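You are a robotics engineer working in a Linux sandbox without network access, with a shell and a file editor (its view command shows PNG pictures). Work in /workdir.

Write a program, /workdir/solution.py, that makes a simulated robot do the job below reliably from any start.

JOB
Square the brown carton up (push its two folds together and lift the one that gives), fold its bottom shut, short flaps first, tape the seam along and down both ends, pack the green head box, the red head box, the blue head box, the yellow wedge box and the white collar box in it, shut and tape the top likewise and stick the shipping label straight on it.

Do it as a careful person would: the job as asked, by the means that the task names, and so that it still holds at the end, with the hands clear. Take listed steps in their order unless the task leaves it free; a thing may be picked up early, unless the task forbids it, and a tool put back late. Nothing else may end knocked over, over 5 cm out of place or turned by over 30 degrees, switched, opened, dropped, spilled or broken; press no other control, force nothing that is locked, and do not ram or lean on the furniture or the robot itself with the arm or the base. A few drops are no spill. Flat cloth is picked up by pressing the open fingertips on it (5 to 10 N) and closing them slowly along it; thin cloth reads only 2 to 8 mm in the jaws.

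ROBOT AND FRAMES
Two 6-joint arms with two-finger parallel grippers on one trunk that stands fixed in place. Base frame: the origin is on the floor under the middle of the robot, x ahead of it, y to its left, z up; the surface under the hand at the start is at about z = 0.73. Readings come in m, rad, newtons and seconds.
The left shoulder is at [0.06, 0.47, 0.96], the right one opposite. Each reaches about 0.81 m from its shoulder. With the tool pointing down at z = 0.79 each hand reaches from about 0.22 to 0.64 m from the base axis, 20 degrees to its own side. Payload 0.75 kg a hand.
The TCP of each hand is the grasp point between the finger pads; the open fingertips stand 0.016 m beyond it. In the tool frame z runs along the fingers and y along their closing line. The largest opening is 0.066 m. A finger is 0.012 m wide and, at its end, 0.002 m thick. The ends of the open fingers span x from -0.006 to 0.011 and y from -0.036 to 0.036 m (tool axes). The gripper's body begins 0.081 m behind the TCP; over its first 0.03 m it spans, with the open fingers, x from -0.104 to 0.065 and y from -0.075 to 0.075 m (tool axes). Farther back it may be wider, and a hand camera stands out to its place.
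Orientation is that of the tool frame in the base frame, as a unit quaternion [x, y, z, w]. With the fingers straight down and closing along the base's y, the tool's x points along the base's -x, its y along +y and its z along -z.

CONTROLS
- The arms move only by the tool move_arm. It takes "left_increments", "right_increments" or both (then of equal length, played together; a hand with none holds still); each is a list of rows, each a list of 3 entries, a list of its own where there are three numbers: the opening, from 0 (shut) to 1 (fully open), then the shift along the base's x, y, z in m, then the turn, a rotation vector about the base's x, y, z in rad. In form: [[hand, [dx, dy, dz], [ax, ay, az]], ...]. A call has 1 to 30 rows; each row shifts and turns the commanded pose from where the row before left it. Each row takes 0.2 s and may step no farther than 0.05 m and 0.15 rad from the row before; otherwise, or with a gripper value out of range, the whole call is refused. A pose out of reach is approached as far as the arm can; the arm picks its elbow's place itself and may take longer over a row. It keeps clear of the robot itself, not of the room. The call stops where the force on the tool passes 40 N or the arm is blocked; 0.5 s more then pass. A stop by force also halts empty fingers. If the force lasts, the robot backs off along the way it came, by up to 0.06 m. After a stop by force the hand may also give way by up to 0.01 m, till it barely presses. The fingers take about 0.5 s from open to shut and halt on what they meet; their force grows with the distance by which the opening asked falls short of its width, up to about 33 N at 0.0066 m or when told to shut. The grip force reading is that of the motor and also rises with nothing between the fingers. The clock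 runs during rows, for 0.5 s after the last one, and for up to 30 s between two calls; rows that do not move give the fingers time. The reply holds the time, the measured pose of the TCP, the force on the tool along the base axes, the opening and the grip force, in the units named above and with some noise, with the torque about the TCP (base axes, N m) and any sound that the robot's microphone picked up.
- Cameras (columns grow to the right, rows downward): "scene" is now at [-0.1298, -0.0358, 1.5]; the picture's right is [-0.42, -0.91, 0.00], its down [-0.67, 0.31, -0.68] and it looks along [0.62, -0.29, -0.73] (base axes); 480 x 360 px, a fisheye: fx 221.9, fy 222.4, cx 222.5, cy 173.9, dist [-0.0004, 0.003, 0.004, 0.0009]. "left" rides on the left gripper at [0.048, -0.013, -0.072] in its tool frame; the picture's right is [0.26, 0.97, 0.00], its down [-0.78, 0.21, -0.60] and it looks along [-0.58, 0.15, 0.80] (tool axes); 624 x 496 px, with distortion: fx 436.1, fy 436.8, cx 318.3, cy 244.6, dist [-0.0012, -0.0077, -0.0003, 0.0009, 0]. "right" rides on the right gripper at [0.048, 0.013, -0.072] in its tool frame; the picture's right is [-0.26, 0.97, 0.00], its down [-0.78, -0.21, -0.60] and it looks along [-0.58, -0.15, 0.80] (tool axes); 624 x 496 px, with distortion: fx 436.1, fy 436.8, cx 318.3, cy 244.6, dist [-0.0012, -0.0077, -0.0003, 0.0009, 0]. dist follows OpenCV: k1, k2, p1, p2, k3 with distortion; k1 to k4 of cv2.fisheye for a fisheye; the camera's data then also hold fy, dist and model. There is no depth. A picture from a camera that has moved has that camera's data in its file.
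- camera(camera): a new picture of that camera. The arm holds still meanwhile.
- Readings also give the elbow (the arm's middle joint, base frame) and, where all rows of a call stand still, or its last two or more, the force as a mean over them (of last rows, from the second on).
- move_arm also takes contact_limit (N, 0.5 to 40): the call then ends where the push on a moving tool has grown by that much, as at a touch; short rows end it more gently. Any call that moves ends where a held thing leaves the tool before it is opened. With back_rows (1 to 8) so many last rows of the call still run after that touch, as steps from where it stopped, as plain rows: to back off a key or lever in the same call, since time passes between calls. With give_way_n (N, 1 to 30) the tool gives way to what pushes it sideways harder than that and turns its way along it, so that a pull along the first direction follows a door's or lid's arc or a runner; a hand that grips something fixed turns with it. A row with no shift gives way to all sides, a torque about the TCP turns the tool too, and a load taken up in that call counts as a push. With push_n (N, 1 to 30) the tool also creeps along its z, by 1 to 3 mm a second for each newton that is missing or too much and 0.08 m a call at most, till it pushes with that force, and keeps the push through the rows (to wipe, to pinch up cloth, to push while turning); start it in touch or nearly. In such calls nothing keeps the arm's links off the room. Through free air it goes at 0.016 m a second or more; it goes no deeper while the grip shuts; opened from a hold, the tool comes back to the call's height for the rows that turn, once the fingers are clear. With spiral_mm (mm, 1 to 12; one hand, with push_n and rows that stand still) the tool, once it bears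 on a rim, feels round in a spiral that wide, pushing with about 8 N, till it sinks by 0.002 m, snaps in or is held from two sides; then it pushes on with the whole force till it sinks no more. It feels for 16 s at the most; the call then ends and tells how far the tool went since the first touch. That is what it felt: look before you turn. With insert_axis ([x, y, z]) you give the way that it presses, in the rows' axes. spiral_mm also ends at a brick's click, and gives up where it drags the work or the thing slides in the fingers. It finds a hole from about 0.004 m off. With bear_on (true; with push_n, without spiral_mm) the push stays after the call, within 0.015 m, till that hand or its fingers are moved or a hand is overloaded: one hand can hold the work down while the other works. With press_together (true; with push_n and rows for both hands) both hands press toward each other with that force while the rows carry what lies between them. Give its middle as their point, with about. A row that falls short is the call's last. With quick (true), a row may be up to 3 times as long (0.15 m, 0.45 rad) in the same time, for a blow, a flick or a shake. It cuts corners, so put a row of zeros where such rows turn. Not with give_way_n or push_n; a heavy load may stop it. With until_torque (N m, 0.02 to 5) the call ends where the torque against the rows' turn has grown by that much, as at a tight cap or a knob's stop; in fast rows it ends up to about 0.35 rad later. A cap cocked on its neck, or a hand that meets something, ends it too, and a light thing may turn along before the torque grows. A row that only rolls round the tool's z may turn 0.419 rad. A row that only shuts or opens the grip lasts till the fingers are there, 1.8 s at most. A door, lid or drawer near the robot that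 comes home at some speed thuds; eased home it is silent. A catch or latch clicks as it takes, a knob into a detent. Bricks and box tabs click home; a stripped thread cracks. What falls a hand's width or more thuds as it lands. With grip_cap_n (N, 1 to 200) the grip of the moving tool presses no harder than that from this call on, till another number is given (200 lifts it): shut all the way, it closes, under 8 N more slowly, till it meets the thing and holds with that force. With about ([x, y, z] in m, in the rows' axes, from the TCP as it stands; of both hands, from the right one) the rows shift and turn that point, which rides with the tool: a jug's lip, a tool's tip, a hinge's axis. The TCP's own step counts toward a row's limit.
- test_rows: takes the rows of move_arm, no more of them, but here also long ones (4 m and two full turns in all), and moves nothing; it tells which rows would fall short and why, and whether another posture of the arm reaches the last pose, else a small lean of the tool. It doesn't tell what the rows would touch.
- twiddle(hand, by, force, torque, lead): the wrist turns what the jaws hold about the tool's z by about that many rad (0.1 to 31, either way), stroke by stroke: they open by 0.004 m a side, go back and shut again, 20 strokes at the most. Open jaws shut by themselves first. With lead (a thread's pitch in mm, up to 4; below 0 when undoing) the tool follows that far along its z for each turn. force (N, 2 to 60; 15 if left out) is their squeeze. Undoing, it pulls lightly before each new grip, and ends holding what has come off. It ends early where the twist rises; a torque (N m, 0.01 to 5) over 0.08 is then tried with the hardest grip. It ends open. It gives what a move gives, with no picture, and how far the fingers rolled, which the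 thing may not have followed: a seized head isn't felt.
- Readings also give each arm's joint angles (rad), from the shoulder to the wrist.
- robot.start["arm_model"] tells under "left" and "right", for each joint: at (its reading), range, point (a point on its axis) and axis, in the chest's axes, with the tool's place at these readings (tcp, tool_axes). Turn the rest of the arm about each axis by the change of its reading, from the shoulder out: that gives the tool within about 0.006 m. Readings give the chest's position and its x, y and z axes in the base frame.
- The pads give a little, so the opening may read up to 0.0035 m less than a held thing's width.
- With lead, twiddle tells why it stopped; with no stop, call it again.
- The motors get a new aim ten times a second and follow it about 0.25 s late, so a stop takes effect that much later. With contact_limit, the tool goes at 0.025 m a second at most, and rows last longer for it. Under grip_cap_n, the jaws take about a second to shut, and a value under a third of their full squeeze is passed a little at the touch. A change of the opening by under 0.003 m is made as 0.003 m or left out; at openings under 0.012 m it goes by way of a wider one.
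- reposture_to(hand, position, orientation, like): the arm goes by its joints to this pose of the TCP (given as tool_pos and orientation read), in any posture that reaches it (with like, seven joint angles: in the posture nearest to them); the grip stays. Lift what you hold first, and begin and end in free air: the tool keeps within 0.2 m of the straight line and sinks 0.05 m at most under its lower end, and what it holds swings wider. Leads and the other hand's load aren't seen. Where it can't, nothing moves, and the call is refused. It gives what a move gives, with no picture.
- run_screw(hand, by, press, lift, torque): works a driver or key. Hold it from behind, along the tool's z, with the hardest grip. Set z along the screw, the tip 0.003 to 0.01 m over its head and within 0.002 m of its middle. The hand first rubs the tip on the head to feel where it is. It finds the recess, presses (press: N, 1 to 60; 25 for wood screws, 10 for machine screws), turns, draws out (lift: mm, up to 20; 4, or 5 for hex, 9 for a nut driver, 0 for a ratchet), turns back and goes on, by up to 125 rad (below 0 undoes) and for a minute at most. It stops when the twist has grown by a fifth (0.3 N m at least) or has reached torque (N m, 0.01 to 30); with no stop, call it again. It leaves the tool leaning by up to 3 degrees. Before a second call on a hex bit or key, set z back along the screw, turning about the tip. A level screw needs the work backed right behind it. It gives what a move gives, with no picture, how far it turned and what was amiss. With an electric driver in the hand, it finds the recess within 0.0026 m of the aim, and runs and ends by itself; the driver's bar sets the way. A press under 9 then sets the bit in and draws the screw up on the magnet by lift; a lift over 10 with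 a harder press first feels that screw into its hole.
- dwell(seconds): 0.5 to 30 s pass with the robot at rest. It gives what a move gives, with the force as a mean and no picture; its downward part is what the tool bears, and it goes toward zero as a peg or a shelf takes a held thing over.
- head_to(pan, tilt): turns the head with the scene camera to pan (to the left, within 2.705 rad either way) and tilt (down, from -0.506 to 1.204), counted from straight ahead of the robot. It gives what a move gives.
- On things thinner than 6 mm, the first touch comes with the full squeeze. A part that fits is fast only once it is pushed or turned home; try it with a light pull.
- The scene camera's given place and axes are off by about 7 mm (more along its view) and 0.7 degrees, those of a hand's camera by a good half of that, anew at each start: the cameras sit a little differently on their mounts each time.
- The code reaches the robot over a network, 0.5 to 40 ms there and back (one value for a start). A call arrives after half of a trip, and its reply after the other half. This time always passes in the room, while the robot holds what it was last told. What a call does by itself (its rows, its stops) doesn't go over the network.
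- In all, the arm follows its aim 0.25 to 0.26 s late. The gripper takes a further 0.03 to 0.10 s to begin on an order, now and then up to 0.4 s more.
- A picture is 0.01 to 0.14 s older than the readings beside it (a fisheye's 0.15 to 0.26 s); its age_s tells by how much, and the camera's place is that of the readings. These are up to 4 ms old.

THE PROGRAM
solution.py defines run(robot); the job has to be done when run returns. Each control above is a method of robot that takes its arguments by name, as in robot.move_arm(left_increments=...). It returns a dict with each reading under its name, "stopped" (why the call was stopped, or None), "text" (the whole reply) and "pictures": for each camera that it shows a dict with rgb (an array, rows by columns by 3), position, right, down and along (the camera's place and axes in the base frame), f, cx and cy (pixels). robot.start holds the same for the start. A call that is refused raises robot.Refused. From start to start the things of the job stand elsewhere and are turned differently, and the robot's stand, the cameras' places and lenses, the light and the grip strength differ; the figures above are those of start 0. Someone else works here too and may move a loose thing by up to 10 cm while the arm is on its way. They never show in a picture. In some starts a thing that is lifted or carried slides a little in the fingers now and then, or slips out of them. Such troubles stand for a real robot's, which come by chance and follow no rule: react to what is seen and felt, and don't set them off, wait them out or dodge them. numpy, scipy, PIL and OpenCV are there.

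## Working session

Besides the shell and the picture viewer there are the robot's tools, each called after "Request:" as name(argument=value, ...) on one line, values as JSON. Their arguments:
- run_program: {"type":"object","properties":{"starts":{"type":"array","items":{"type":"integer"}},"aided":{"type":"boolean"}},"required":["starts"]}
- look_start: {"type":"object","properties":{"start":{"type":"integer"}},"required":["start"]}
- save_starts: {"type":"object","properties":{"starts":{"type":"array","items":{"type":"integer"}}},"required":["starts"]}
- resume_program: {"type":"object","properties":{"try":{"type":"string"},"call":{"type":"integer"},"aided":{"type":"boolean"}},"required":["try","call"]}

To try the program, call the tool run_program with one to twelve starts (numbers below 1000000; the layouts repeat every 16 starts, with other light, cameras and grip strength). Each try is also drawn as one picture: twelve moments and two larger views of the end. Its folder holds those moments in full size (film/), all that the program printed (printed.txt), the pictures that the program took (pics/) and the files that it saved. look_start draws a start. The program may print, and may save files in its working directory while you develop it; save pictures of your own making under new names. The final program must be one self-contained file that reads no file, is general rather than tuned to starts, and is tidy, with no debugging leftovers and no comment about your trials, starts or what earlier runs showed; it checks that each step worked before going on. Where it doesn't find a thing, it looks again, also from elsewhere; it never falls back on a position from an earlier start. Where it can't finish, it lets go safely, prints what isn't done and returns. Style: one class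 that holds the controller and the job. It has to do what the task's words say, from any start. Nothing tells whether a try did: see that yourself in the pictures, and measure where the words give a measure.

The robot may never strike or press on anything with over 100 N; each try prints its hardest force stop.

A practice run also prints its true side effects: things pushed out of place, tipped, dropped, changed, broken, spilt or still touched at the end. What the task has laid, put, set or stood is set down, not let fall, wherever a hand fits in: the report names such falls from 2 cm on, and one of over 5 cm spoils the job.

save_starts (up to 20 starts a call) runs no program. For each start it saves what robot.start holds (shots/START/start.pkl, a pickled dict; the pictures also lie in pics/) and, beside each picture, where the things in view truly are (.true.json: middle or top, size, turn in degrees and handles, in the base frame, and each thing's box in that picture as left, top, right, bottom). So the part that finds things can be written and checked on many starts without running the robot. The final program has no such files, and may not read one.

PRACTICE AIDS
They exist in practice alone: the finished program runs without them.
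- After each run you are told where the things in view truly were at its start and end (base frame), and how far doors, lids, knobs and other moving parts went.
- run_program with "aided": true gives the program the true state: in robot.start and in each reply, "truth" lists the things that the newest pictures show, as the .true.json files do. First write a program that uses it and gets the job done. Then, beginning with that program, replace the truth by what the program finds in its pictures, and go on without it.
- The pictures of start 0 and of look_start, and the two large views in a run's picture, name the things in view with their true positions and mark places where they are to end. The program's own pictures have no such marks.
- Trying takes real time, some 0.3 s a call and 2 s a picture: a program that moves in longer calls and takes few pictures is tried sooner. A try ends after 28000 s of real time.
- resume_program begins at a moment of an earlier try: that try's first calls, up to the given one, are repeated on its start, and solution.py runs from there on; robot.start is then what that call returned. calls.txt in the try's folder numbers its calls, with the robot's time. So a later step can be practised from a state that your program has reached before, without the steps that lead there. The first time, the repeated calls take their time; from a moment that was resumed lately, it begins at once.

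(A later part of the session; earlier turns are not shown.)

```bash
cd /workdir; cat src/85_pack.py src/90_label.py src/95_job.py; cat dev/h.py; cat mk.sh; cat dev/dr.py; cat solution.py | cut -c1-200; cat dev/x.py
```

```text
    # Packing.

    def stowing(self, hand, name):
        """The poses by which a hand takes a box down into the carton."""
        lane, lean, under = LANES[name]
        rim, side = self.rim(), np.sign(lean)
        edge = side * BOXES[name][1] / 2
        end = (rim @ pose((.01, lane - edge, under + .005 - HEIGHT), rx(lean))
               @ pose((0, edge, GRIP_HEIGHTS[name]), aim(90 + 90 * SIDE[hand], PACKING_TILT)))

        def over(height, tilt):
            return shifted(end, UP * (TABLE + height - end[2, 3]) - rim[:3, 1] * side * .015) @ turned(ry(-tilt))

        return [over(.205, 12), over(.13, 4), over(.08 + under, 0), shifted(end, UP * .012), end]

    def see_packed(self, hand, name):
        """Tells whether a box lies in its lane."""
        def model(place):
            return box_layers(name, place, TABLE + .007 + under)

        lane, _, under = LANES[name]
        middle = apply(self.rim(), (.01, lane, under + .035 - HEIGHT))
        self.grip[hand] = 1.
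        self.go(hand, eye_at(hand, middle, .26, self.rim()[:3, :3] @ aim(90 + 90 * SIDE[hand], -5)), room=.015)
        view, place = self.look(hand), np.r_[middle[:2], self.places['carton'][2]]
        place = search([view], model, place, (.012, .012, 9), 3)
        print('#packed', name, round(match(view, model(place)), 2), (apply(inverse(self.rim()), [*place[:2], 0])[:2] * 1000).round())
        return match(view, model(place)) > .5

    def pack(self, name):
        for attempt in range(4):
            hand = self.pick(name, lambda place: self.packing_grips(name, place))
            if hand:
                break
            require(attempt < 3 and self.free_up(name), f'the {TITLES[name]} cannot be reached')
        above, *entry, end = self.stowing(hand, name)
        self.go(hand, above, room=.015)
        self.settle(hand, within=.003, tries=2)
        self.glide({hand: entry}, speed=.1)
        self.settle(hand, tries=2)
        REP('low')
        self.glide({hand: shifted(end, -UP * .002)}, speed=.04)
        self.let_go(hand, BOXES[name][1] + .008)
        REP('open')
        self.glide({hand: [shifted(end, UP * .04), entry[0], above]}, speed=.1)
        require(self.see_packed(hand, name), f'the {TITLES[name]} is not to be seen in the carton')
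        self.packed.append(name)

    # The label. Its x leads away from the loose end, which is pinched with the jaws one above the other.

    @staticmethod
    def pinches(label, yaw, roll, stops):
        """Tool poses for a label's pose; a stop tells how far back and up the pinch is, and how it is pitched."""
        return [label @ tip_at((-.04 - back, -.015 * sin(yaw), up), ry(pitch / cos(yaw)) @ aim(yaw, 90, roll))
                for back, up, pitch in stops]

    def label_ways(self, place, carton):
        """Ways to take the label and to lay it on a flap of the carton, the least oblique first."""
        top, standing = flat(carton, self.rim()[2, 3]), [self.outline('carton', carton)]
        others = self.obstacles('carton', 'label')
        for yaw, hand, pitch, roll in product((0, 10, -10, 20, -20, 30, -30, 40, -40), HANDS[::-1], (14, 20), (90, -90)):
            taking = self.pinches(flat(place, TABLE + FEEDER[2]), yaw, roll, [(*stop, pitch) for stop in PEELING])
            if self.ease(hand, taking, others + standing, .03, room=.006) > .03:
                for turn, side in product((0, 180), (-1, 1)):
                    seat = pose(Y * side * .034, rz(turn))
                    laying = self.pinches(top @ seat, yaw, roll, LAYING)
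                    if self.ease(hand, laying, others + [self.outline('label', place)], .01, room=.006) > .03:
                        yield hand, yaw, roll, taking, seat

    def make_way_for_label(self):
        """Pushes the carton aside if it keeps both hands from the label; returns a way to take that."""
        for _ in range(3):
            carton = self.places['carton']
            trials = [np.r_[apply(flat(carton), -X * shift)[:2], carton[2]] for shift in (0, .09, .12, .14)]
            ends = [apply(flat(trial), [(-LENGTH / 2, y, .03) for y in np.linspace(-WIDTH / 2, WIDTH / 2, 5)]) for trial in trials]
            ways = [next(self.label_ways(self.places['label'], trial), None)
                    if trial is trials[0] or distances(end, self.obstacles('carton')).min() > .015 else None
                    for trial, end in zip(trials, ends)]
            require(any(ways), 'the label cannot be reached')
            best = min(range(4), key=lambda k: abs(ways[k][1]) + 25 * (k > 0) if ways[k] else 999)
            if best == 0:
                return ways[0]
            self.nudge(trials[best])
        raise RuntimeError('the carton could not be pushed out of the way')

    def see_label(self, seat):
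        """How well the label is seen on the carton, and its shift and turn from its seat."""
        def model(x):
            return [('paper', placed(self.rim() @ seat @ flat(x, .002), [slab((*LABEL, .0002))]))]

        view = self.look('scene')
        x = search([view], model, np.zeros(3), (.02, .02, 15), 3)
        x = fit([view], model, x, (.01, .01, 10))[0]
        print('#label', round(match(view, model(x)), 2), (x * (1000, 1000, 1)).round(1))
        return match(view, model(x)), x

    def take_label(self):
        """Peels the label off the feeder and holds it over the carton; returns the hand."""
        for _ in range(4):
            self.park()
            self.seek('label')
            hand = self.make_way_for_label()[0]
            self.park(OTHER[hand])
            self.refind(self.peer(hand, apply(flat(self.places['label']), (-.02, 0, FEEDER[2])), .22), 'label')
            ways = self.label_ways(self.places['label'], self.places['carton'])
            way = next((way for way in ways if way[0] == hand), None)
            if way is None:
                continue
            _, yaw, roll, (before, pinch, *peeling), seat = way
            print('#way', hand, yaw, roll, seat[1, 3], seat[0, 0])
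            self.grip[hand] = .5
            self.go(hand, before, room=.012)
            self.settle(hand)
            self.glide({hand: pinch}, speed=.05)
            self.settle(hand, tries=2)
            self.jaws(hand, 0)
            if not self.move({hand: peeling}, speed=.04):
                self.held[hand] = 'label', yaw, roll, seat
                label = inverse(self.pinches(pose(), yaw, roll, [(0, 0, 0)])[0])
                self.load[hand] = np.array([[*apply(label, (x, y, -.006 - .2 * (x + .02))), .028]
                                            for x in (-.02, .03) for y in (-.02, .02)])
                self.go(hand, self.pinches(self.rim() @ seat, yaw, roll, LAYING)[0], room=.015)
                if match(self.look('scene'), self.layers('label', self.places['label'])[:1]) < .35:
                    return hand
            self.let_go(hand, JAW)
        raise RuntimeError('the label could not be taken')

    def lay_label(self):
        """Lays the label on a top flap, and again if it is seen to lie askew."""
        hand = next((hand for hand in HANDS if self.held[hand]), None) or self.take_label()
        _, yaw, roll, seat = self.held[hand]
        aimed = self.rim() @ seat
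        for attempt in range(3):
            above, *down, out = self.pinches(aimed, yaw, roll, LAYING)
            self.glide({hand: above})
            self.settle(hand, within=.003, tries=2)
            self.glide({hand: down}, speed=.04)
            REP('laid')
            score, off = self.see_label(seat)
            if score < .5 or attempt == 2 or np.linalg.norm(off / (.02, .008, 3)) < 1:
                break
            self.glide({hand: down[::-1] + [above]}, speed=.04)
            aimed = aimed @ inverse(flat(off, 0))
        self.glide({hand: shifted(down[-1], -UP * .007)}, speed=.03)
        self.let_go(hand, .008)
        self.seat = seat
        self.glide({hand: [shifted(blend(down[-1], out, .6), -UP * .007), out, shifted(out, UP * .06)]}, speed=.04)

    def stick_label(self):
        if self.seat is None:
            self.lay_label()
        MARK('label laid')
        score, off = self.see_label(self.seat)
        require(score > .5, 'the label does not lie on the carton')
        label, hand = self.rim() @ self.seat @ flat(off, 0), 'right'

        def fingers(x, up=.001):
            return tip_at(apply(label, (x, 0, up)), aim(self.places['carton'][2], 10))

        self.park('left')
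        self.grip[hand] = .04 / JAW
        self.go(hand, fingers(0, .04))
        for end in (.05, -.05):
            self.glide({hand: [fingers(0, .015), fingers(0)]}, speed=.06)
            self.glide({hand: fingers(0)}, push={hand: -UP * 9}, wait=2)
            self.glide({hand: fingers(end)}, speed=.025, push={hand: -UP * 9}, wait=2)
            REP('smoothed')
            self.glide({hand: fingers(end, .02)}, speed=.06)
        self.park()
        self.see_carton(doubt=.006)
        score, off = self.see_label(self.seat)
        require(score > .5 and abs(off[2]) < 8, 'the label does not lie straight on the carton')

    # The job. After a mishap each step can be taken up again.

    def seal(self):
        """Tapes the seam, and once more if the strip did not take everywhere."""
        self.take_gun()
        MARK('gun')
        taken = self.tape() or self.tape()
        self.park('left')
        self.lay_gun()
        require(taken, 'the tape did not take')

    def stand_on_top(self):
        if self.lying:
            self.carry(FOLDING, 90, 30, HEIGHT / 2)

    def tape_bottom(self):
        if np.linalg.norm((self.places['carton'] - BOTTOM_TAPING) / (.014, .01, 3)) > 1:
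            self.carry(BOTTOM_TAPING)
        MARK('at taping')
        self.seal()

    def stand_upright(self):
        self.check_carton('the carton is not where it was taped')
        if self.lower[0] < 45:
            self.carry(PACKING, -180, 195)
        MARK('flipped')
        self.splay()

    def shut_top(self):
        self.park()
        self.check_carton('the carton is not where it was packed')
        self.shut_flaps()

    def tape_top(self):
        for _ in range(2):
            if self.places['carton'][1] > TOP_TAPING[1] + .008:
                self.nudge(TOP_TAPING)
        MARK('nudged')
        self.seal()
        self.check_carton('the carton is not where it was taped')

    def get_clear(self):
        """Draws the hands back, lays down the gun or the box that they still hold and parks them."""
        for hand in HANDS:
            if self.held[hand] and self.held[hand][0] != 'label' and self.width(hand) < .012:
                self.let_go(hand, JAW)
            if not self.held[hand]:
                self.contact[hand] = TIP
            self.trim[hand], tool = np.zeros(6), self.tool(hand)
            self.move({hand: shifted(tool, UP * .07 - tool[:3, 2] * [.04, .04, 0])}, speed=.08, grip_cap_n=200)
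        for hand in HANDS:
            name = self.held[hand] and self.held[hand][0]
            if name == 'gun':
                self.lay_gun()
            elif name in BOXES:
                self.set_down(hand)
            if name != 'label':
                self.park(hand)

    def take_stock(self):
        """Finds again what was dropped or may have been pushed."""
        if self.mats:
            self.see_carton(doubt=.03, corner=40 if self.lying else 4)
            for name in TITLES:
                if name not in self.places and name not in self.packed:
                    self.seek(name)

    def attempt(self, title, step):
        """Tries a step up to three times; tells whether it was done."""
        for attempt in range(3):
            try:
                if attempt:
                    self.get_clear()
                    self.take_stock()
                step()
                return True
            except (RuntimeError, self.robot.Refused) as trouble:
                print(f'Trouble with {title}: {trouble}')
                TRACE(trouble)
        return False

    def work(self, first=0):
        steps = [('finding the things', self.survey), ('clearing the work area', self.clear_work_area),
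                 ('squaring the carton', self.square), ('standing it on its top', self.stand_on_top),
                 ('folding the bottom shut', self.shut_flaps), ('taping the bottom', self.tape_bottom),
                 ('standing the carton upright', self.stand_upright),
                 *[('packing the ' + TITLES[name], partial(self.pack, name)) for name in BOXES],
                 ('folding the top shut', self.shut_top), ('taping the top', self.tape_top),
                 ('sticking the label on', self.stick_label)]
        for index, (title, step) in list(enumerate(steps))[first:]:
            if not self.attempt(title, step):
                self.attempt('getting the hands clear', self.get_clear)
                print('Not done:', ', '.join(title for title, _ in steps[index:]))
                return
            MARK(f'step {index} {title}')
        print('The carton is packed, taped and labelled.')


def run(robot):
    CartonPacker(robot).work()
"""development harness for the real program"""
import pickle, os, time, glob, traceback, numpy as np, cv2
import warnings; warnings.filterwarnings("ignore")
import real; from real import *
import harness
from harness import load
np.set_printoptions(precision=3,suppress=True,linewidth=200)
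NAMES={'green':'green head box','red':'red head box','blue':'blue head box','yellow':'yellow wedge box','white':'white collar box','label':'shipping label','carton':'brown carton','gun':'red tape gun'}
f=lambda v,k=1000:' '.join(f'{x*k:.0f}' for x in v)
class Rec(harness.Rec):
    def __getattr__(s,name):
        if name=='Refused': return s.r.Refused
        fn=getattr(s.r,name)
        def call(**kw):
            r=fn(**kw); s.n+=1
            if 'truth' in r: s.truth=r['truth']
            pickle.dump((s.n,name,kw,r),s.f); s.f.flush()
            if r.get('stopped') and 'contact_limit' not in kw: print(f'   [{s.n}] stopped:',r['stopped'][:110])
            for k in r:
                if 'out of reach' in k: print(f'   [{s.n}]',k[:10],'SHORT',str(r[k])[:90])
            if r.get('heard'): print(f'   [{s.n}] heard',r['heard'])
            return r
        return call
def true_place(R,k):
    t=R.T().get(NAMES[k])
    if t and k=='carton': print('   ',tcarton(R,R.J))
    if t: return np.r_[(t['handles'][0] if k=='gun' else t['centre'])[:2],t['yaw']+{'carton':180,'label':90}.get(k,0)]
def err(R,J,k):
    t=true_place(R,k); p=J.places.get(k)
    return '?' if t is None or p is None else f'{(p[0]-t[0])*1000:.0f},{(p[1]-t[1])*1000:.0f},{wrap(p[2]-t[2],180 if k in BOXES else 360):.0f}'
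def tcarton(R,J):
    try: C,sh,fl=harness.true_carton(R)
    except Exception: return 'true?'
    x=C[:3,0]*np.sign(C[1,0]); hd=np.degrees(np.arctan2(x[1],x[0])); E=J.carton_pose(J.places['carton'],J.corner)
    up='b' if C[2,2]<0 else 't'; sh=90 if sh is None else sh
    tilt=np.degrees(np.arccos(min(1,np.abs(C[2,:3]).max())))
    return f"true({f(C[:3,3])} h{hd:.0f} c{sh:.0f} t{tilt:.0f}) {up}[{' '.join(f'{fl[w+up]:.0f}' if w+up in fl else '?' for w in ('brfl' if (C[:3,1]@rz(hd)[:,1])<0 else 'frbl'))}] err({f(E[:3,3]-C[:3,3])} h{J.places['carton'][2]-hd:.0f}) est c{J.corner:.0f} [{f(J.upper,1)}]"
def show(view,layers,gain=1.3):
    im=np.clip(view['rgb'][...,::-1]*gain,0,255).astype(np.uint8).copy(); im[view['blind']>0]//=2; im[...,2][view['blind']>0]+=50
    for c,parts in layers:
        for poly,*_ in contours(view,view['pose'],parts,.02): cv2.polylines(im,[np.round(np.clip(poly,-9000,9000)*16).astype(np.int32)],True,(0,255,0),1,shift=4)
    return im
DRY=False
def begin(robot,run=None,n=None):
    R=Rec(robot); R.J=J=CartonPacker(R); t0=time.time()
    if run:
        p=sorted(glob.glob(f'/workdir/runs/{run}*/state_{n}.pkl'),key=len)[0]; J.__dict__.update(pickle.load(open(p,'rb'))); R.n=n
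    def mark(name=''):
        pickle.dump({k:v for k,v in J.__dict__.items() if k!='robot' and not callable(v)},open(f'state_{R.n}.pkl','wb')); print(f'== {name} @{R.n} t={J.reply.get("time_s")} real={time.time()-t0:.0f}')
    def rep(tag='',hands=HANDS):
        print(R.n,tag,*[f"{h[0].upper()}({f(apply(J.tool(h),TIP))}) e({f(-J.miss(h)[:3])}) F({f(J.reply[h+'_wrist_force'],1)}) w{J.width(h)*1000:.0f}" for h in hands],'|',gunrep(R,J) if len(J.load['right'])>9 else tcarton(R,J))
    see=J.see_carton
    def see_carton(*a,**k):
        m=see(*a,**k); print(R.n,'see',f'{m:.2f}',tcarton(R,J)); return m
    J.see_carton=see_carton
    seeg=J.see_gun
    def see_gun(*a):
        m=seeg(*a); print(R.n,'see gun',gunrep(R,J),'in hand',f(difference(GUN_GRIP,inverse(J.in_hand))[:3]),f(difference(GUN_GRIP,inverse(J.in_hand))[3:],57.3)); return m
    J.see_gun=see_gun
    ref=J.refind
    def refind(view,name):
        ok=ref(view,name)
        if view['camera']!='scene' or not ok or name=='carton': print(R.n,'refind',name,view['camera'],ok,f(J.places[name][:2]),round(J.places[name][2]),'err',err(R,J,name))
        return ok
    J.refind=refind
    if DRY:
        robot.bind(J); J.see_gun=J.see_carton=lambda *a,**k:1.; J.look=lambda c:None; J.refind=lambda v,n:True
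        def touch(hand,expected,*a,**k): J.glide({hand:expected}); return 0.
        J.touch=touch
    real.REP=rep; real.MARK=mark; real.TRACE=lambda e:print('   at',R.n,[f'{f.name}:{f.lineno}' for f in traceback.extract_tb(e.__traceback__)][1:])
    return R,J,mark,rep
def gunrep(R,J):
    try: G=harness.true_gun(R,J.tool('right')@J.in_hand)
    except Exception: G=None
    if G is None: return 'gun?'
    W=J.rim()
    try: C=harness.true_carton(R)[0]; x=C[:3,0]*np.sign(C[1,0]); W=pose(C[:3,3]+UP*.048,rz(bearing(x)))
    except Exception: pass
    E=J.tool('right')@J.in_hand; g=inverse(W)@G
    return f"roller({f(apply(g,ROLLER))}) psi{np.degrees(np.arctan2(g[0,0],-g[2,0])):.0f} ax({f(g[:3,2],100)}) est-true({f(W[:3,:3].T@(apply(E,ROLLER)-apply(G,ROLLER)))}) held({f((inverse(G)@J.tool('right'))[:3,3])} a{f(difference(turned(aim(0)),inverse(G)@J.tool('right'))[3:],57.3)})"
def boxes(R,J):
    for k in BOXES:
        t=R.T().get(NAMES[k])
        if t and t['centre'][0]<.42 and abs(t['centre'][1]+.075)<.12: print('    ',k,f(apply(inverse(J.rim()),t['centre'])),round(wrap(t['yaw']-J.places['carton'][2],180)),t['tilt'])
def ends(J):
    W=J.rim(); J.grip['left']=J.grip['right']=1
    J.go('left',eye_at('left',apply(W,(.11,0,-.02)),.2,W[:3,:3]@aim(180,25))); J.look('left')
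    J.go('right',eye_at('right',apply(W,(-.11,0,-.02)),.2,W[:3,:3]@aim(0,25))); J.look('right')
#!/bin/bash
cat /workdir/src/*.py > /workdir/dev/real.py
"""ideal-kinematics stand-in: python3 dev/dr.py [v]"""
import sys,re,os,io,contextlib; sys.dont_write_bytecode=True; sys.path.insert(0,'/workdir/dev')
import h; from h import *
class Dry:
    class Refused(Exception): pass
    def __init__(s): s.start=s.state=pickle.load(open('/workdir/shots/0/start.pkl','rb')); s.worst={}; s.t=0; s.last=.022
    def bind(s,J): s.J=J; s.state=dict(J.reply,heard='rip'); s.cmd=dict(J.sent); s.state.pop('truth',None)
    def q(s,h): return np.delete(np.array(s.state[h+'_joint angles']),2)
    def put(s,h,T,q):
        J=s.J; s.state=dict(s.state); s.cmd[h]=T
        q2=q-(J.order(h,q)-q+J.error(h,q)); T=forward(h,q2)@inverse(forward(h,q))@T
        s.state[h+'_tool_pos']=T[:3,3]; s.state[h+'_orientation']=Rotation.from_matrix(T[:3,:3]).as_quat(); s.state[h+'_joint angles']=np.insert(q2,2,0); s.state['stopped']=None; s.state['text']=''; s.state['time_s']=round(s.t)
    def move_arm(s,**kw):
        s.t+=.5+.2*max(len(kw.get(h+'_increments',[])) for h in HANDS)
        where='/'.join(f'{f.name}:{f.lineno}' for f in traceback.extract_stack() if 'real' in f.filename and f.name not in('play','move','glide','send'))
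        for h in HANDS:
            for i,(g,d,a) in enumerate(kw.get(h+'_increments',[])):
                assert np.linalg.norm(d)<=.05 and np.linalg.norm(a)<=.15 and 0<=g<=1,(g,d,a)
                T=moved(s.cmd[h],np.r_[d,a]); q0=s.q(h); q=solve(h,T,q0)
                assert q is not None and margin(q)>-.05,('DRY out of reach',where,h,i,T[:3,3],None if q is None else np.degrees(q).round())
                m=min(margin(q),abs(q[4])-.1)
                if m<.1 and m<s.worst.get((where,h),(9,))[0]: s.worst[where,h]=(round(m,2),np.degrees(q).round())
                if np.abs(q-q0).max()>.6: print('DRY jump',where,h,np.degrees(q0).round(),np.degrees(q).round())
                s.put(h,T,q); s.state[h+'_width']=max(g*.066,s.between(h) if g==0 else 0)
        return s.state
    def between(s,h):
        J=s.J; p=s.cmd[h][:3,3]
        if len(J.load[h]): return s.last
        for k,q in J.places.items():
            if k in BOXES and np.linalg.norm(p-np.r_[q[:2],.75])<.035: s.last=BOXES[k][1]; return s.last
            if k=='gun' and np.linalg.norm(p-np.r_[q[:2],.755])<.07: s.last=.022; return .022
        return 0
    def reposture_to(s,hand,position,orientation,like):
        T=pose(position,Rotation.from_quat(orientation).as_matrix()); s.put(hand,T,solve(hand,T,np.delete(like,2))); return s.state
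    def dwell(s,**kw): s.t+=kw['seconds']; return s.state
    def head_to(s,**kw): return s.state
if __name__=='__main__':
    os.makedirs('/tmp/dry',exist_ok=True); os.chdir('/tmp/dry'); h.DRY=True; import x
    D=Dry(); b=io.StringIO()
    try:
        with contextlib.redirect_stdout(b): x.run(D)
        print('dry ok',D.t)
    finally:
        print('\n'.join(l for l in b.getvalue().split('\n') if 'DRY' in l or l.startswith('#') or len(sys.argv)>1))
        for k,v in D.worst.items(): print('tight',*k,*v)
import sys; sys.dont_write_bytecode=True; sys.path.insert(0,'/workdir/dev')
def run(robot):
    import shutil,traceback; shutil.copy('/workdir/dev/x.py','x.py')
    import x
    try: x.run(robot)
    except Exception as e: print('FAILED',repr(e)[:300],[f'{f.name}:{f.lineno}' for f in traceback.extract_tb(e.__traceback__)][1:])
    finally: print(' '*10+'.')
from h import *
def trial(J,rep,tl,tr,F,hack=False,down=6):
    print('--',tl,tr,F,hack,down)
    J.see_carton(doubt=.008)
    base=flat(J.places['carton']); along=base[:3,0]
    def finger(corner,lift,out=0.):
        return base@tip_at((-LENGTH/2-WIDTH*cos(corner)-.004-out,0,WIDTH*(sin(corner)-sin(2))+lift),aim(0,tr,90))
    J.grip['left']=J.grip['right']=0.
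    J.glide({'left':J.backstop(tl,.012,.014),'right':finger(2,.014,.01)},speed=.1)
    J.glide({'left':J.backstop(tl,.012),'right':finger(2,.005,.01)},speed=.04,push={'left':-UP*down})
    J.settle('right',within=.0015,tries=2); rep('ready')
    for c,force in ((2,6),(2,15),(2,F),(2.5,F),(3.5,F)):
        if hack: why=J.move({'left':J.backstop(tl,0,.0002*force,force),'right':finger(c,.005)},speed=.04,turn=.3,push={'right':along*force,'left':-UP*down})
        else: why=J.move({'left':J.backstop(tl),'right':finger(c,.005)},speed=.04,turn=.3,push={'right':along*force,'left':-along*force-UP*down})
        if force!=6: rep(f'{c},{force} {harness.true_carton(J.robot)[1]}')
        if why: break
    J.move({'left':J.backstop(tl),'right':finger(2,.005)},speed=.04)
    J.glide({'left':[J.backstop(tl,.015,.004),J.backstop(tl,.02,.03)],'right':[finger(2,.005,.015),finger(2,.03,.02)]},speed=.08); J.trim['right']*=0
def run(robot):
    R,J,mark,rep=begin(robot,'091_start25',94)
    base=flat(J.places['carton']); J.grip['left']=J.grip['right']=0.
    J.go('left',J.backstop(31,.02,.06)); J.go('right',base@tip_at((-.28,0,.06),aim(0,17,90)))
    for a in ((31,17,27,True),(31,17,27),(22,17,27),(22,17,22),(22,10,22),(42,17,22),(31,17,22),(22,17,17)): trial(J,rep,*a)
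```

```bash
cd /workdir; ls runs | tail -30; cat runs/092*/printed.txt | cut -c1-190 | head -70; cat tmp/ed.py; cat t.sh g.sh
```

```text
079_start1
080_start1
081_start1
082_start1
083_start1
084_start1
085_start1
086_start1
087_start1
088_start1
089_start1
090_start0
090_start15
090_start2
090_start4
090_start5
090_start8
091_start15
091_start19
091_start2
091_start22
091_start23
091_start25
091_start26
091_start30
091_start4
091_start45
091_start5
091_start8
092_start25
-- 31 17 27 True 6
99 see 0.97 true(340 -224 737 h94 c2 t0) b[0 ? ? 0] err(-4 2 -0 h-0) est c2 [0 0 0 0]
101 ready L(324 -19 731) e(0 2 0) F(-5 8 13) w0 R(348 -420 735) e(-0 0 0) F(-0 -1 2) w0 | true(340 -224 737 h94 c2 t0) b[0 ? ? 0] err(-4 2 -0 h-0) est c2 [0 0 0 0]
103 2,15 2.0 L(328 -30 731) e(11 15 -4) F(-5 17 14) w0 R(345 -401 735) e(-2 9 0) F(1 -11 1) w0 | true(340 -216 737 h94 c2 t0) b[0 ? ? 0] err(-4 -6 -0 h0) est c2 [0 0 0 0]
104 2,27 2.0 L(328 -30 731) e(17 24 -7) F(-6 26 18) w0 R(346 -402 735) e(-2 8 -0) F(3 -24 2) w0 | true(338 -216 737 h93 c2 t0) b[0 ? ? 0] err(-2 -6 -0 h1) est c2 [0 0 0 0]
105 2.5,27 2.0 L(328 -30 731) e(17 24 -7) F(-7 26 20) w0 R(346 -402 736) e(-2 8 -1) F(3 -25 -3) w0 | true(339 -215 737 h93 c2 t0) b[0 ? ? 0] err(-3 -6 -0 h0) est c2 [0 0 0 0]
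106 3.5,27 3.8000000000000114 L(328 -30 731) e(17 24 -7) F(-5 27 19) w0 R(346 -402 740) e(-2 8 1) F(3 -25 -2) w0 | true(339 -215 739 h93 c4 t0) t[0 ? 0 0] err(-3 -6 -3 h0) est c2 [0 0 0 0]
-- 31 17 27 False 6
109 see 0.96 true(336 -200 748 h94 c2 t5) b[0 ? ? 0] err(9 2 -15 h-1) est c-0 [0 0 0 -0]
112 ready L(336 4 731) e(1 2 1) F(-2 3 8) w0 R(356 -398 735) e(0 -1 0) F(-3 -2 2) w0 | true(349 -181 737 h94 c2 t0) t[0 ? 0 0] err(-3 -17 -4 h-1) est c-0 [0 0 0 -0]
114 2,15 2.0 L(332 -11 729) e(-4 -1 -1) F(-3 20 7) w0 R(357 -383 735) e(2 4 0) F(-1 -16 2) w0 | true(346 -198 737 h94 c2 t0) b[0 ? ? 0] err(-0 -1 -4 h-1) est c-0 [0 0 0 -0]
   [115] stopped: stopped in row 5 (left hand): the force on the tool passed its limit at 40 N (the readings are from after the 
115 2,27 2.0 L(334 -13 730) e(2 -2 2) F(1 -1 -1) w0 R(357 -382 736) e(-2 3 1) F(1 -1 0) w0 | true(347 -199 737 h94 c2 t0) b[0 ? ? 0] err(-2 0 -4 h-1) est c-0 [0 0 0 -0]
-- 22 17 27 False 6
118 see 0.92 true(351 -181 754 h94 c2 t7) t[0 ? ? 0] err(18 1 -24 h-2) est c-2 [0 0 0 -0]
122 ready L(362 17 737) e(2 -4 7) F(-1 0 2) w0 R(380 -380 735) e(2 -1 0) F(-1 0 2) w0 | true(373 -169 738 h93 c2 t2) t[0 ? 0 0] err(-4 -11 -7 h-1) est c-2 [0 0 0 -0]
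124 2,15 2.0999999999999943 L(359 6 735) e(-1 -3 5) F(-3 21 2) w0 R(380 -367 735) e(2 2 0) F(0 -18 0) w0 | true(370 -182 737 h93 c2 t1) b[-0 ? 0 0] err(-2 2 -7 h-0) est c-2 [0 0 0 -0]
125 2,27 2.3000000000000114 L(361 7 734) e(1 -2 4) F(-7 38 2) w0 R(381 -368 734) e(3 0 -0) F(-0 -32 2) w0 | true(372 -183 738 h92 c2 t2) b[-0 ? 0 0] err(-3 3 -7 h0) est c-2 [0 0 0 -0]
   [126] stopped: stopped in row 1 (left hand): the force on the tool passed its limit at 40 N (the readings are from after the 
126 2.5,27 2.1999999999999886 L(364 3 736) e(2 -3 2) F(2 -1 -1) w0 R(382 -367 736) e(-2 3 1) F(3 -0 -1) w0 | true(374 -184 738 h93 c2 t2) t[0 ? 0 0] err(-5 4 -7 h-0) est c-2 [0 0 0 -0]
-- 22 17 22 False 6
129 see 0.95 true(376 -163 755 h94 c2 t7) t[0 ? 0 0] err(6 2 -22 h-2) est c-1 [0 -0 0 -0]
133 ready L(378 34 739) e(2 -5 9) F(-1 1 2) w0 R(389 -361 735) e(0 -0 -0) F(-1 -1 1) w0 | true(386 -152 738 h92 c2 t2) t[0 ? 0 0] err(-4 -10 -5 h-0) est c-1 [0 -0 0 -0]
135 2,15 2.1999999999999886 L(377 25 737) e(1 -2 7) F(-4 23 2) w0 R(388 -348 734) e(-0 2 -1) F(1 -19 0) w0 | true(386 -163 738 h92 c2 t2) b[-0 ? 0 0] err(-4 2 -5 h-0) est c-1 [0 -0 0 -0]
136 2,22 2.3000000000000114 L(378 25 737) e(2 -2 7) F(-4 32 3) w0 R(389 -349 734) e(1 2 -1) F(-1 -27 1) w0 | true(387 -164 738 h92 c2 t2) t[0 ? 0 0] err(-5 2 -5 h-0) est c-1 [0 -0 0 -0]
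137 2.5,22 2.4000000000000057 L(379 26 737) e(3 -2 7) F(-4 30 2) w0 R(389 -349 735) e(0 2 -2) F(-0 -27 -2) w0 | true(387 -163 739 h92 c2 t2) t[0 ? 0 0] err(-5 2 -6 h-0) est c-1 [0 -0 0 -0]
138 3.5,22 3.0999999999999943 L(379 26 737) e(3 -2 7) F(-4 30 2) w0 R(387 -349 736) e(-1 1 -3) F(-0 -27 -4) w0 | true(387 -163 739 h92 c3 t2) t[0 ? 0 0] err(-5 2 -6 h0) est c-1 [0 -0 0 -0]
-- 22 10 22 False 6
141 see 0.95 true(387 -145 755 h93 c2 t7) t[0 ? ? 0] err(6 2 -22 h-3) est c-0 [0 -0 0 -0]
145 ready L(387 49 738) e(-7 -9 8) F(-4 0 2) w0 R(394 -342 734) e(-0 -0 -1) F(-3 -1 1) w0 | true(384 -136 738 h89 c2 t2) t[3 ? 0 -3] err(10 -6 -5 h1) est c-0 [0 -0 0 -0]
147 2,15 2.0 L(384 42 735) e(-9 -4 5) F(-12 27 5) w0 R(393 -331 735) e(-1 1 -0) F(-5 -19 6) w0 | true(386 -146 737 h90 c2 t1) b[-0 ? 0 0] err(8 3 -4 h0) est c-0 [0 -0 0 -0]
148 2,22 2.0 L(384 43 734) e(-9 -4 4) F(-11 34 5) w0 R(393 -331 735) e(-1 0 -0) F(-6 -30 6) w0 | true(386 -146 737 h90 c2 t1) b[-0 ? 0 0] err(7 3 -4 h0) est c-0 [0 -0 0 -0]
149 2.5,22 2.0 L(384 43 734) e(-9 -4 4) F(-12 34 6) w0 R(393 -331 735) e(-1 0 -1) F(-4 -29 2) w0 | true(386 -146 737 h90 c2 t1) b[-0 ? 0 0] err(7 3 -4 h0) est c-0 [0 -0 0 -0]
150 3.5,22 2.0 L(384 43 734) e(-9 -4 4) F(-11 34 5) w0 R(393 -331 735) e(-1 0 -4) F(-2 -28 -3) w0 | true(386 -146 737 h90 c2 t1) b[-0 ? 0 0] err(7 3 -4 h0) est c-0 [0 -0 0 -0]
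-- 42 17 22 False 6
153 see 0.95 true(383 -131 752 h89 c2 t6) t[-3 ? 0 -1] err(5 3 -18 h-2) est c1 [0 -0 -0 -0]
157 ready L(404 73 737) e(4 -0 7) F(-2 3 2) w0 R(376 -327 735) e(-0 -0 0) F(-1 -1 1) w0 | true(373 -125 736 h86 c2 t0) b[-0 ? 0 0] err(15 -3 -2 h1) est c1 [0 -0 -0 -0]
159 2,15 2.0 L(377 28 746) e(-22 -33 15) F(-2 2 2) w0 R(374 -291 740) e(-2 25 5) F(-4 -1 0) w0 | true(371 -105 736 h87 c2 t0) b[-0 ? 0 0] err(17 -23 -2 h-1) est c1 [0 -0 -0 -0]
160 2,22 2.0 L(364 14 750) e(-34 -47 19) F(-2 2 2) w0 R(372 -278 742) e(-4 38 7) F(-2 -1 2) w0 | true(372 -98 736 h88 c2 t0) b[-0 ? 0 0] err(16 -30 -2 h-1) est c1 [0 -0 -0 -0]
161 2.5,22 2.0 L(364 13 750) e(-34 -47 19) F(-2 2 1) w0 R(372 -276 743) e(-4 39 6) F(1 -1 -2) w0 | true(372 -98 736 h88 c2 t0) b[-0 ? 0 0] err(16 -30 -2 h-1) est c1 [0 -0 -0 -0]
162 3.5,22 2.0 L(364 13 750) e(-34 -47 20) F(-2 1 1) w0 R(373 -276 746) e(-3 40 7) F(1 -1 -2) w0 | true(372 -98 736 h88 c2 t0) b[-0 ? 0 0] err(16 -30 -2 h-1) est c1 [0 -0 -0 -0]
-- 31 17 22 False 6
165 see 0.96 true(372 -98 736 h88 c2 t0) b[? ? 0 0] err(-2 2 -2 h-0) est c1 [0 -0 0 -0]
168 ready L(379 102 738) e(2 -3 8) F(0 0 2) w0 R(362 -294 736) e(0 0 1) F(-2 -1 1) w0 | true(372 -98 736 h88 c2 t0) b[-0 ? 0 0] err(-2 2 -2 h-0) est c1 [0 -0 0 -0]
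170 2,15 2.0 L(362 61 748) e(-15 -32 18) F(-2 2 2) w0 R(360 -261 741) e(-2 23 6) F(-3 -3 1) w0 | true(372 -76 736 h89 c2 t0) b[-0 ? 0 0] err(-2 -20 -2 h-1) est c1 [0 -0 0 -0]
171 2,22 2.0 L(352 47 752) e(-24 -45 21) F(-1 1 1) w0 R(358 -249 744) e(-4 36 8) F(-2 -1 2) w0 | true(372 -76 736 h89 c2 t0) b[-0 ? 0 0] err(-2 -20 -2 h-1) est c1 [0 -0 0 -0]
172 2.5,22 2.0 L(352 47 752) e(-24 -45 21) F(-2 2 -0) w0 R(358 -248 744) e(-5 36 7) F(1 -1 -2) w0 | true(372 -76 736 h89 c2 t0) b[-0 ? 0 0] err(-2 -20 -2 h-1) est c1 [0 -0 0 -0]
173 3.5,22 2.0 L(352 47 752) e(-24 -45 21) F(-0 1 0) w0 R(357 -248 747) e(-5 36 8) F(-0 -1 -3) w0 | true(372 -76 736 h89 c2 t0) b[-0 ? 0 0] err(-2 -20 -2 h-1) est c1 [0 -0 0 -0]
-- 22 17 17 False 6
176 see 0.96 true(372 -76 736 h89 c2 t0) b[-0 ? 0 0] err(-3 2 -1 h-0) est c1 [0 0 0 -0]
180 ready L(377 124 738) e(1 -3 8) F(-1 1 2) w0 R(365 -271 735) e(1 1 0) F(0 1 2) w0 | true(372 -76 736 h89 c2 t0) b[-0 ? 0 0] err(-3 2 -1 h-0) est c1 [0 0 0 -0]
182 2,15 2.0 L(361 82 748) e(-14 -33 17) F(-2 2 1) w0 R(360 -238 741) e(-4 24 6) F(-2 -1 1) w0 | true(372 -53 736 h88 c2 t0) b[-0 ? 0 0] err(-3 -20 -1 h-0) est c1 [0 0 0 -0]
183 2,17 2.0 L(359 79 749) e(-15 -36 19) F(-2 2 1) w0 R(359 -234 742) e(-5 28 7) F(-3 -3 1) w0 | true(373 -52 736 h88 c2 t0) b[-0 ? 0 0] err(-3 -21 -1 h0) est c1 [0 0 0 -0]
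184 2.5,17 2.0 L(360 79 749) e(-15 -36 19) F(-2 3 1) w0 R(359 -233 742) e(-5 29 6) F(0 -1 -3) w0 | true(373 -52 736 h88 c2 t0) b[-0 ? 0 0] err(-3 -21 -1 h0) est c1 [0 0 0 -0]
185 3.5,17 2.0 L(360 79 749) e(-15 -36 19) F(-2 2 1) w0 R(359 -232 746) e(-5 30 7) F(2 -0 -2) w0 | true(373 -52 736 h88 c2 t0) b[-0 ? 0 0] err(-3 -21 -1 h0) est c1 [0 0 0 -0]
          .
def edit(p,*pairs):
    p='/workdir/src/'+p; s=open(p).read()
    for a,b in zip(pairs[::2],pairs[1::2]):
        assert s.count(a)==1,(p,s.count(a),a)
        s=s.replace(a,b)
    open(p,'w').write(s)
#!/bin/bash
# t.sh RUN : troubles of each start of a run
for d in $(ls -d /workdir/runs/$1*); do echo "## $(basename $d) $(grep -E '^== step' $d/printed.txt | tail -1 | cut -c4-70) opened:$(grep -c '^== opened' $d/printed.txt)"
grep -h -E '^Trouble|^   at|#took|^FAILED|^The cart' $d/printed.txt | sed -E "s/a move was cut short //; s/\(the readings.*//; s/; the commanded.*//; s/, 'require:[0-9]*'//; s/, 'glide:[0-9]*'//; s/'//g; s/Trouble with /! /; s/True/1/g; s/False/0/g; s/, /,/g; s/the force on the tool passed its limit/force/; s/out of reach,approached as far as the arm can/SHORT/" | awk '/^   at/{print p $0; p=""; next} /^!/{p=$0; next} {print}' | sed 's/  */ /g' | cut -c1-${W:-190} | uniq | head -${N:-6}; done
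#!/bin/bash
# g.sh RUN from to : gun lines between call numbers
grep -v '^          ' $(ls -d /workdir/runs/$1* | head -1)/printed.txt | awk -v a=$2 -v b=$3 '{n=$1; gsub(/[\[\]]/,"",n); if (n+0>0) cur=n+0; if (cur>=a && cur<=b) print}' | sed 's/L([^R]*R([^)]*) //; s/heard //; s/^ *\[[0-9]*\]/    /' | cut -c1-200 | awk '/^    /{s=s $0; next}{print $0 s; s=""}' | sed 's/  */ /g; s/(-0\./(-./; s/(0\./(./; s/, 0\./ ./; s/, -0\./ -./'
```

```bash
cd /workdir; cat tmp/body.py; python3 tmp/body.py 2>&1 | tail -30; cat tmp/clr.py; cat tmp/tmap2.py; cat tmp/nmap.py
```

```text
import sys; sys.path.insert(0,'dev')
from h import *
import os
seen=0
for d in sorted(glob.glob('runs/0[5-9]*')):
    name=os.path.basename(d)
    if not os.path.exists(d+'/printed.txt') or "robot's body" not in open(d+'/printed.txt').read(): continue
    try: L=load(name)
    except Exception: continue
    for n,nm,kw,r in L:
        for k in r:
            if 'out of reach' in k and 'body' in str(r[k]) and nm=='move_arm':
                h=k.split()[0]; q=np.delete(np.array(r[h+'_joint angles']),2); P,rad=arm_balls(h,q,hand_balls(r[h+'_width'])); D=distances(P,FURNITURE[:2])-rad; i=D.argmin()
                T=forward(h,q)
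                print(name[:3],n,h[0],f(T[:3,3]),'z',f(T[:3,2],100),'x',f(T[:3,0],100),f'w{r[h+"_width"]*1e3:.0f} gap{D[i]*1e3:.0f} ball{i}({f(P[i])})',str(r[k]).split('short by')[1][:8])
058 124 l 134 -115 851 z -4 -29 -96 x -100 4 3 w0 gap4 ball0(130 -116 840)  0.035 m
075 283 l 268 -69 878 z 26 -96 -7 x 27 1 96 w0 gap8 ball18(217 34 803)  0.012 m
076 316 l 172 -60 861 z -2 -50 -86 x -9 86 -50 w0 gap13 ball0(173 -62 849)  0.009 m
090 78 r 202 -160 781 z -8 -9 -99 x -100 3 8 w0 gap14 ball7(209 -171 832)  0.01 m 
091 190 l 238 -115 849 z 13 -98 -14 x -50 6 -86 w0 gap-1 ball21(192 -36 823)  0.015 m
091 201 l 223 6 875 z 6 -99 -11 x -55 6 -84 w0 gap1 ball21(180 87 849)  0.004 m
091 217 l 252 -113 851 z 16 -98 -14 x -50 4 -86 w0 gap10 ball21(203 -35 825)  0.014 m
091 297 l 240 -121 843 z 14 -98 -10 x -48 2 -88 w0 gap-0 ball21(193 -43 813)  0.004 m
091 308 l 222 13 867 z -3 -99 -14 x -51 13 -85 w0 gap-1 ball21(188 98 842)  0.014 m
091 468 l 238 -31 853 z 17 -43 -88 x -22 86 -46 w36 gap36 ball5(214 -33 855)  0.021 m
091 31 l 213 163 805 z 30 4 -95 x -95 -9 -30 w66 gap11 ball2(201 206 830)  0.005 m
091 38 l 211 161 807 z 30 4 -95 x -95 -9 -30 w66 gap9 ball2(199 204 831)  0.004 m
091 462 l 192 -151 869 z 48 -87 -14 x -52 -16 -84 w0 gap-17 ball20(136 -84 831)  0.022 m
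import sys; sys.dont_write_bytecode=True; sys.path.insert(0,'/workdir/dev')
from h import *
import dr,h,io,contextlib
os.chdir('/tmp/dry'); h.DRY=True
L=pickle.load(open('/workdir/tmp/layouts.pkl','rb'))
for s in map(int,sys.argv[1:]):
    D=dr.Dry(); R,J,mark,rep=begin(D,'090_start0',29); J.places={k:v.copy() for k,v in L[s].items()}; t0=time.time(); log=[]
    sa=J.set_aside
    def set_aside(n):
        ok=sa(n); log.append(f'{n}({f(J.places[n][:2],100)})' if ok else n+'X'); return ok
    J.set_aside=set_aside; J.see_packed=lambda *a:True
    try:
        with contextlib.redirect_stdout(io.StringIO()):
            J.clear_work_area(); log.append('|'); J.lay_out_carton(); log.append('|')
            J.places['carton']=PACKING.copy(); J.lying=False; J.corner=90; J.lower[:]=90; J.upper[:]=(-34,0,-34,0); J.places['gun']=GUN_REST; J.park()
            for n in BOXES: J.pack(n)
    except Exception as e: log.append(repr(e)[:150])
    print(s,*log,round(time.time()-t0),flush=True)
import sys; sys.path.insert(0,'/workdir/tmp')
from tmap import *
left=((.07,0,.06,(180,54),0),(.07,0,.004,(180,54),16),(.084,-.048,.035,(142,66),0),(.084,-.048,.004,(142,66),18))
old=J.roller
def roller(x,z,lean=0):
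    axes=rz(np.clip(103-J.places['carton'][2],-4,3))@ry(-lean)@np.column_stack([-UP,-X,Y])
    return J.rim()@tip_at((x,-.004,z),axes,ROLLER)@inverse(J.in_hand)
J.roller=roller
for top in (0,1):
    print('top' if top else 'bottom','cols y=-.26..-.20')
    for hd in (97,100,104,107):
        for x in (.285,.3,.315):
            print(hd,x,*[('%3d/%-3d'%tuple(min(99,v) for v in test((x,y,hd),top,left))) for y in np.arange(-.26,-.199,.01)])
J.roller=old; J.places={'carton':np.array((.3,-.245,107))}; J.lower[:]=0
for s in ((-.155,.045,-8),(-.144,-.045,-8),(-.12,.026,-3),(.108,.016,0),(.133,.01,-38),(.135,-.029,-57),(.15,.04,-20)): print(s,np.degrees(solve('right',J.roller(*s))).round())
import sys; sys.path.insert(0,'/workdir/tmp')
from tmap import *
for place in ((.277,-.083,91),(.3,-.07,97),(.29,-.12,96),(.3,-.2,102),(.3,-.242,103),(.32,-.33,103),(.33,-.38,103)):
    print(place,end=' ')
    for hand,tilt in (('left',40),('left',50),('left',60),('left',70),('right',22)):
        T=flat(place)@tip_at((.11,0,.05),aim(180,tilt)); q=solve(hand,T)
        print(f'| {hand[0]}{tilt}',None if q is None else f"e{J.ease(hand,[T]):.2f} q5 {np.degrees(q[4]):.0f} q1 {np.degrees(q[1]):.0f} c{clearance(hand,q,JAW,FURNITURE)*1e3:.0f}",end=' ')
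    print()
```

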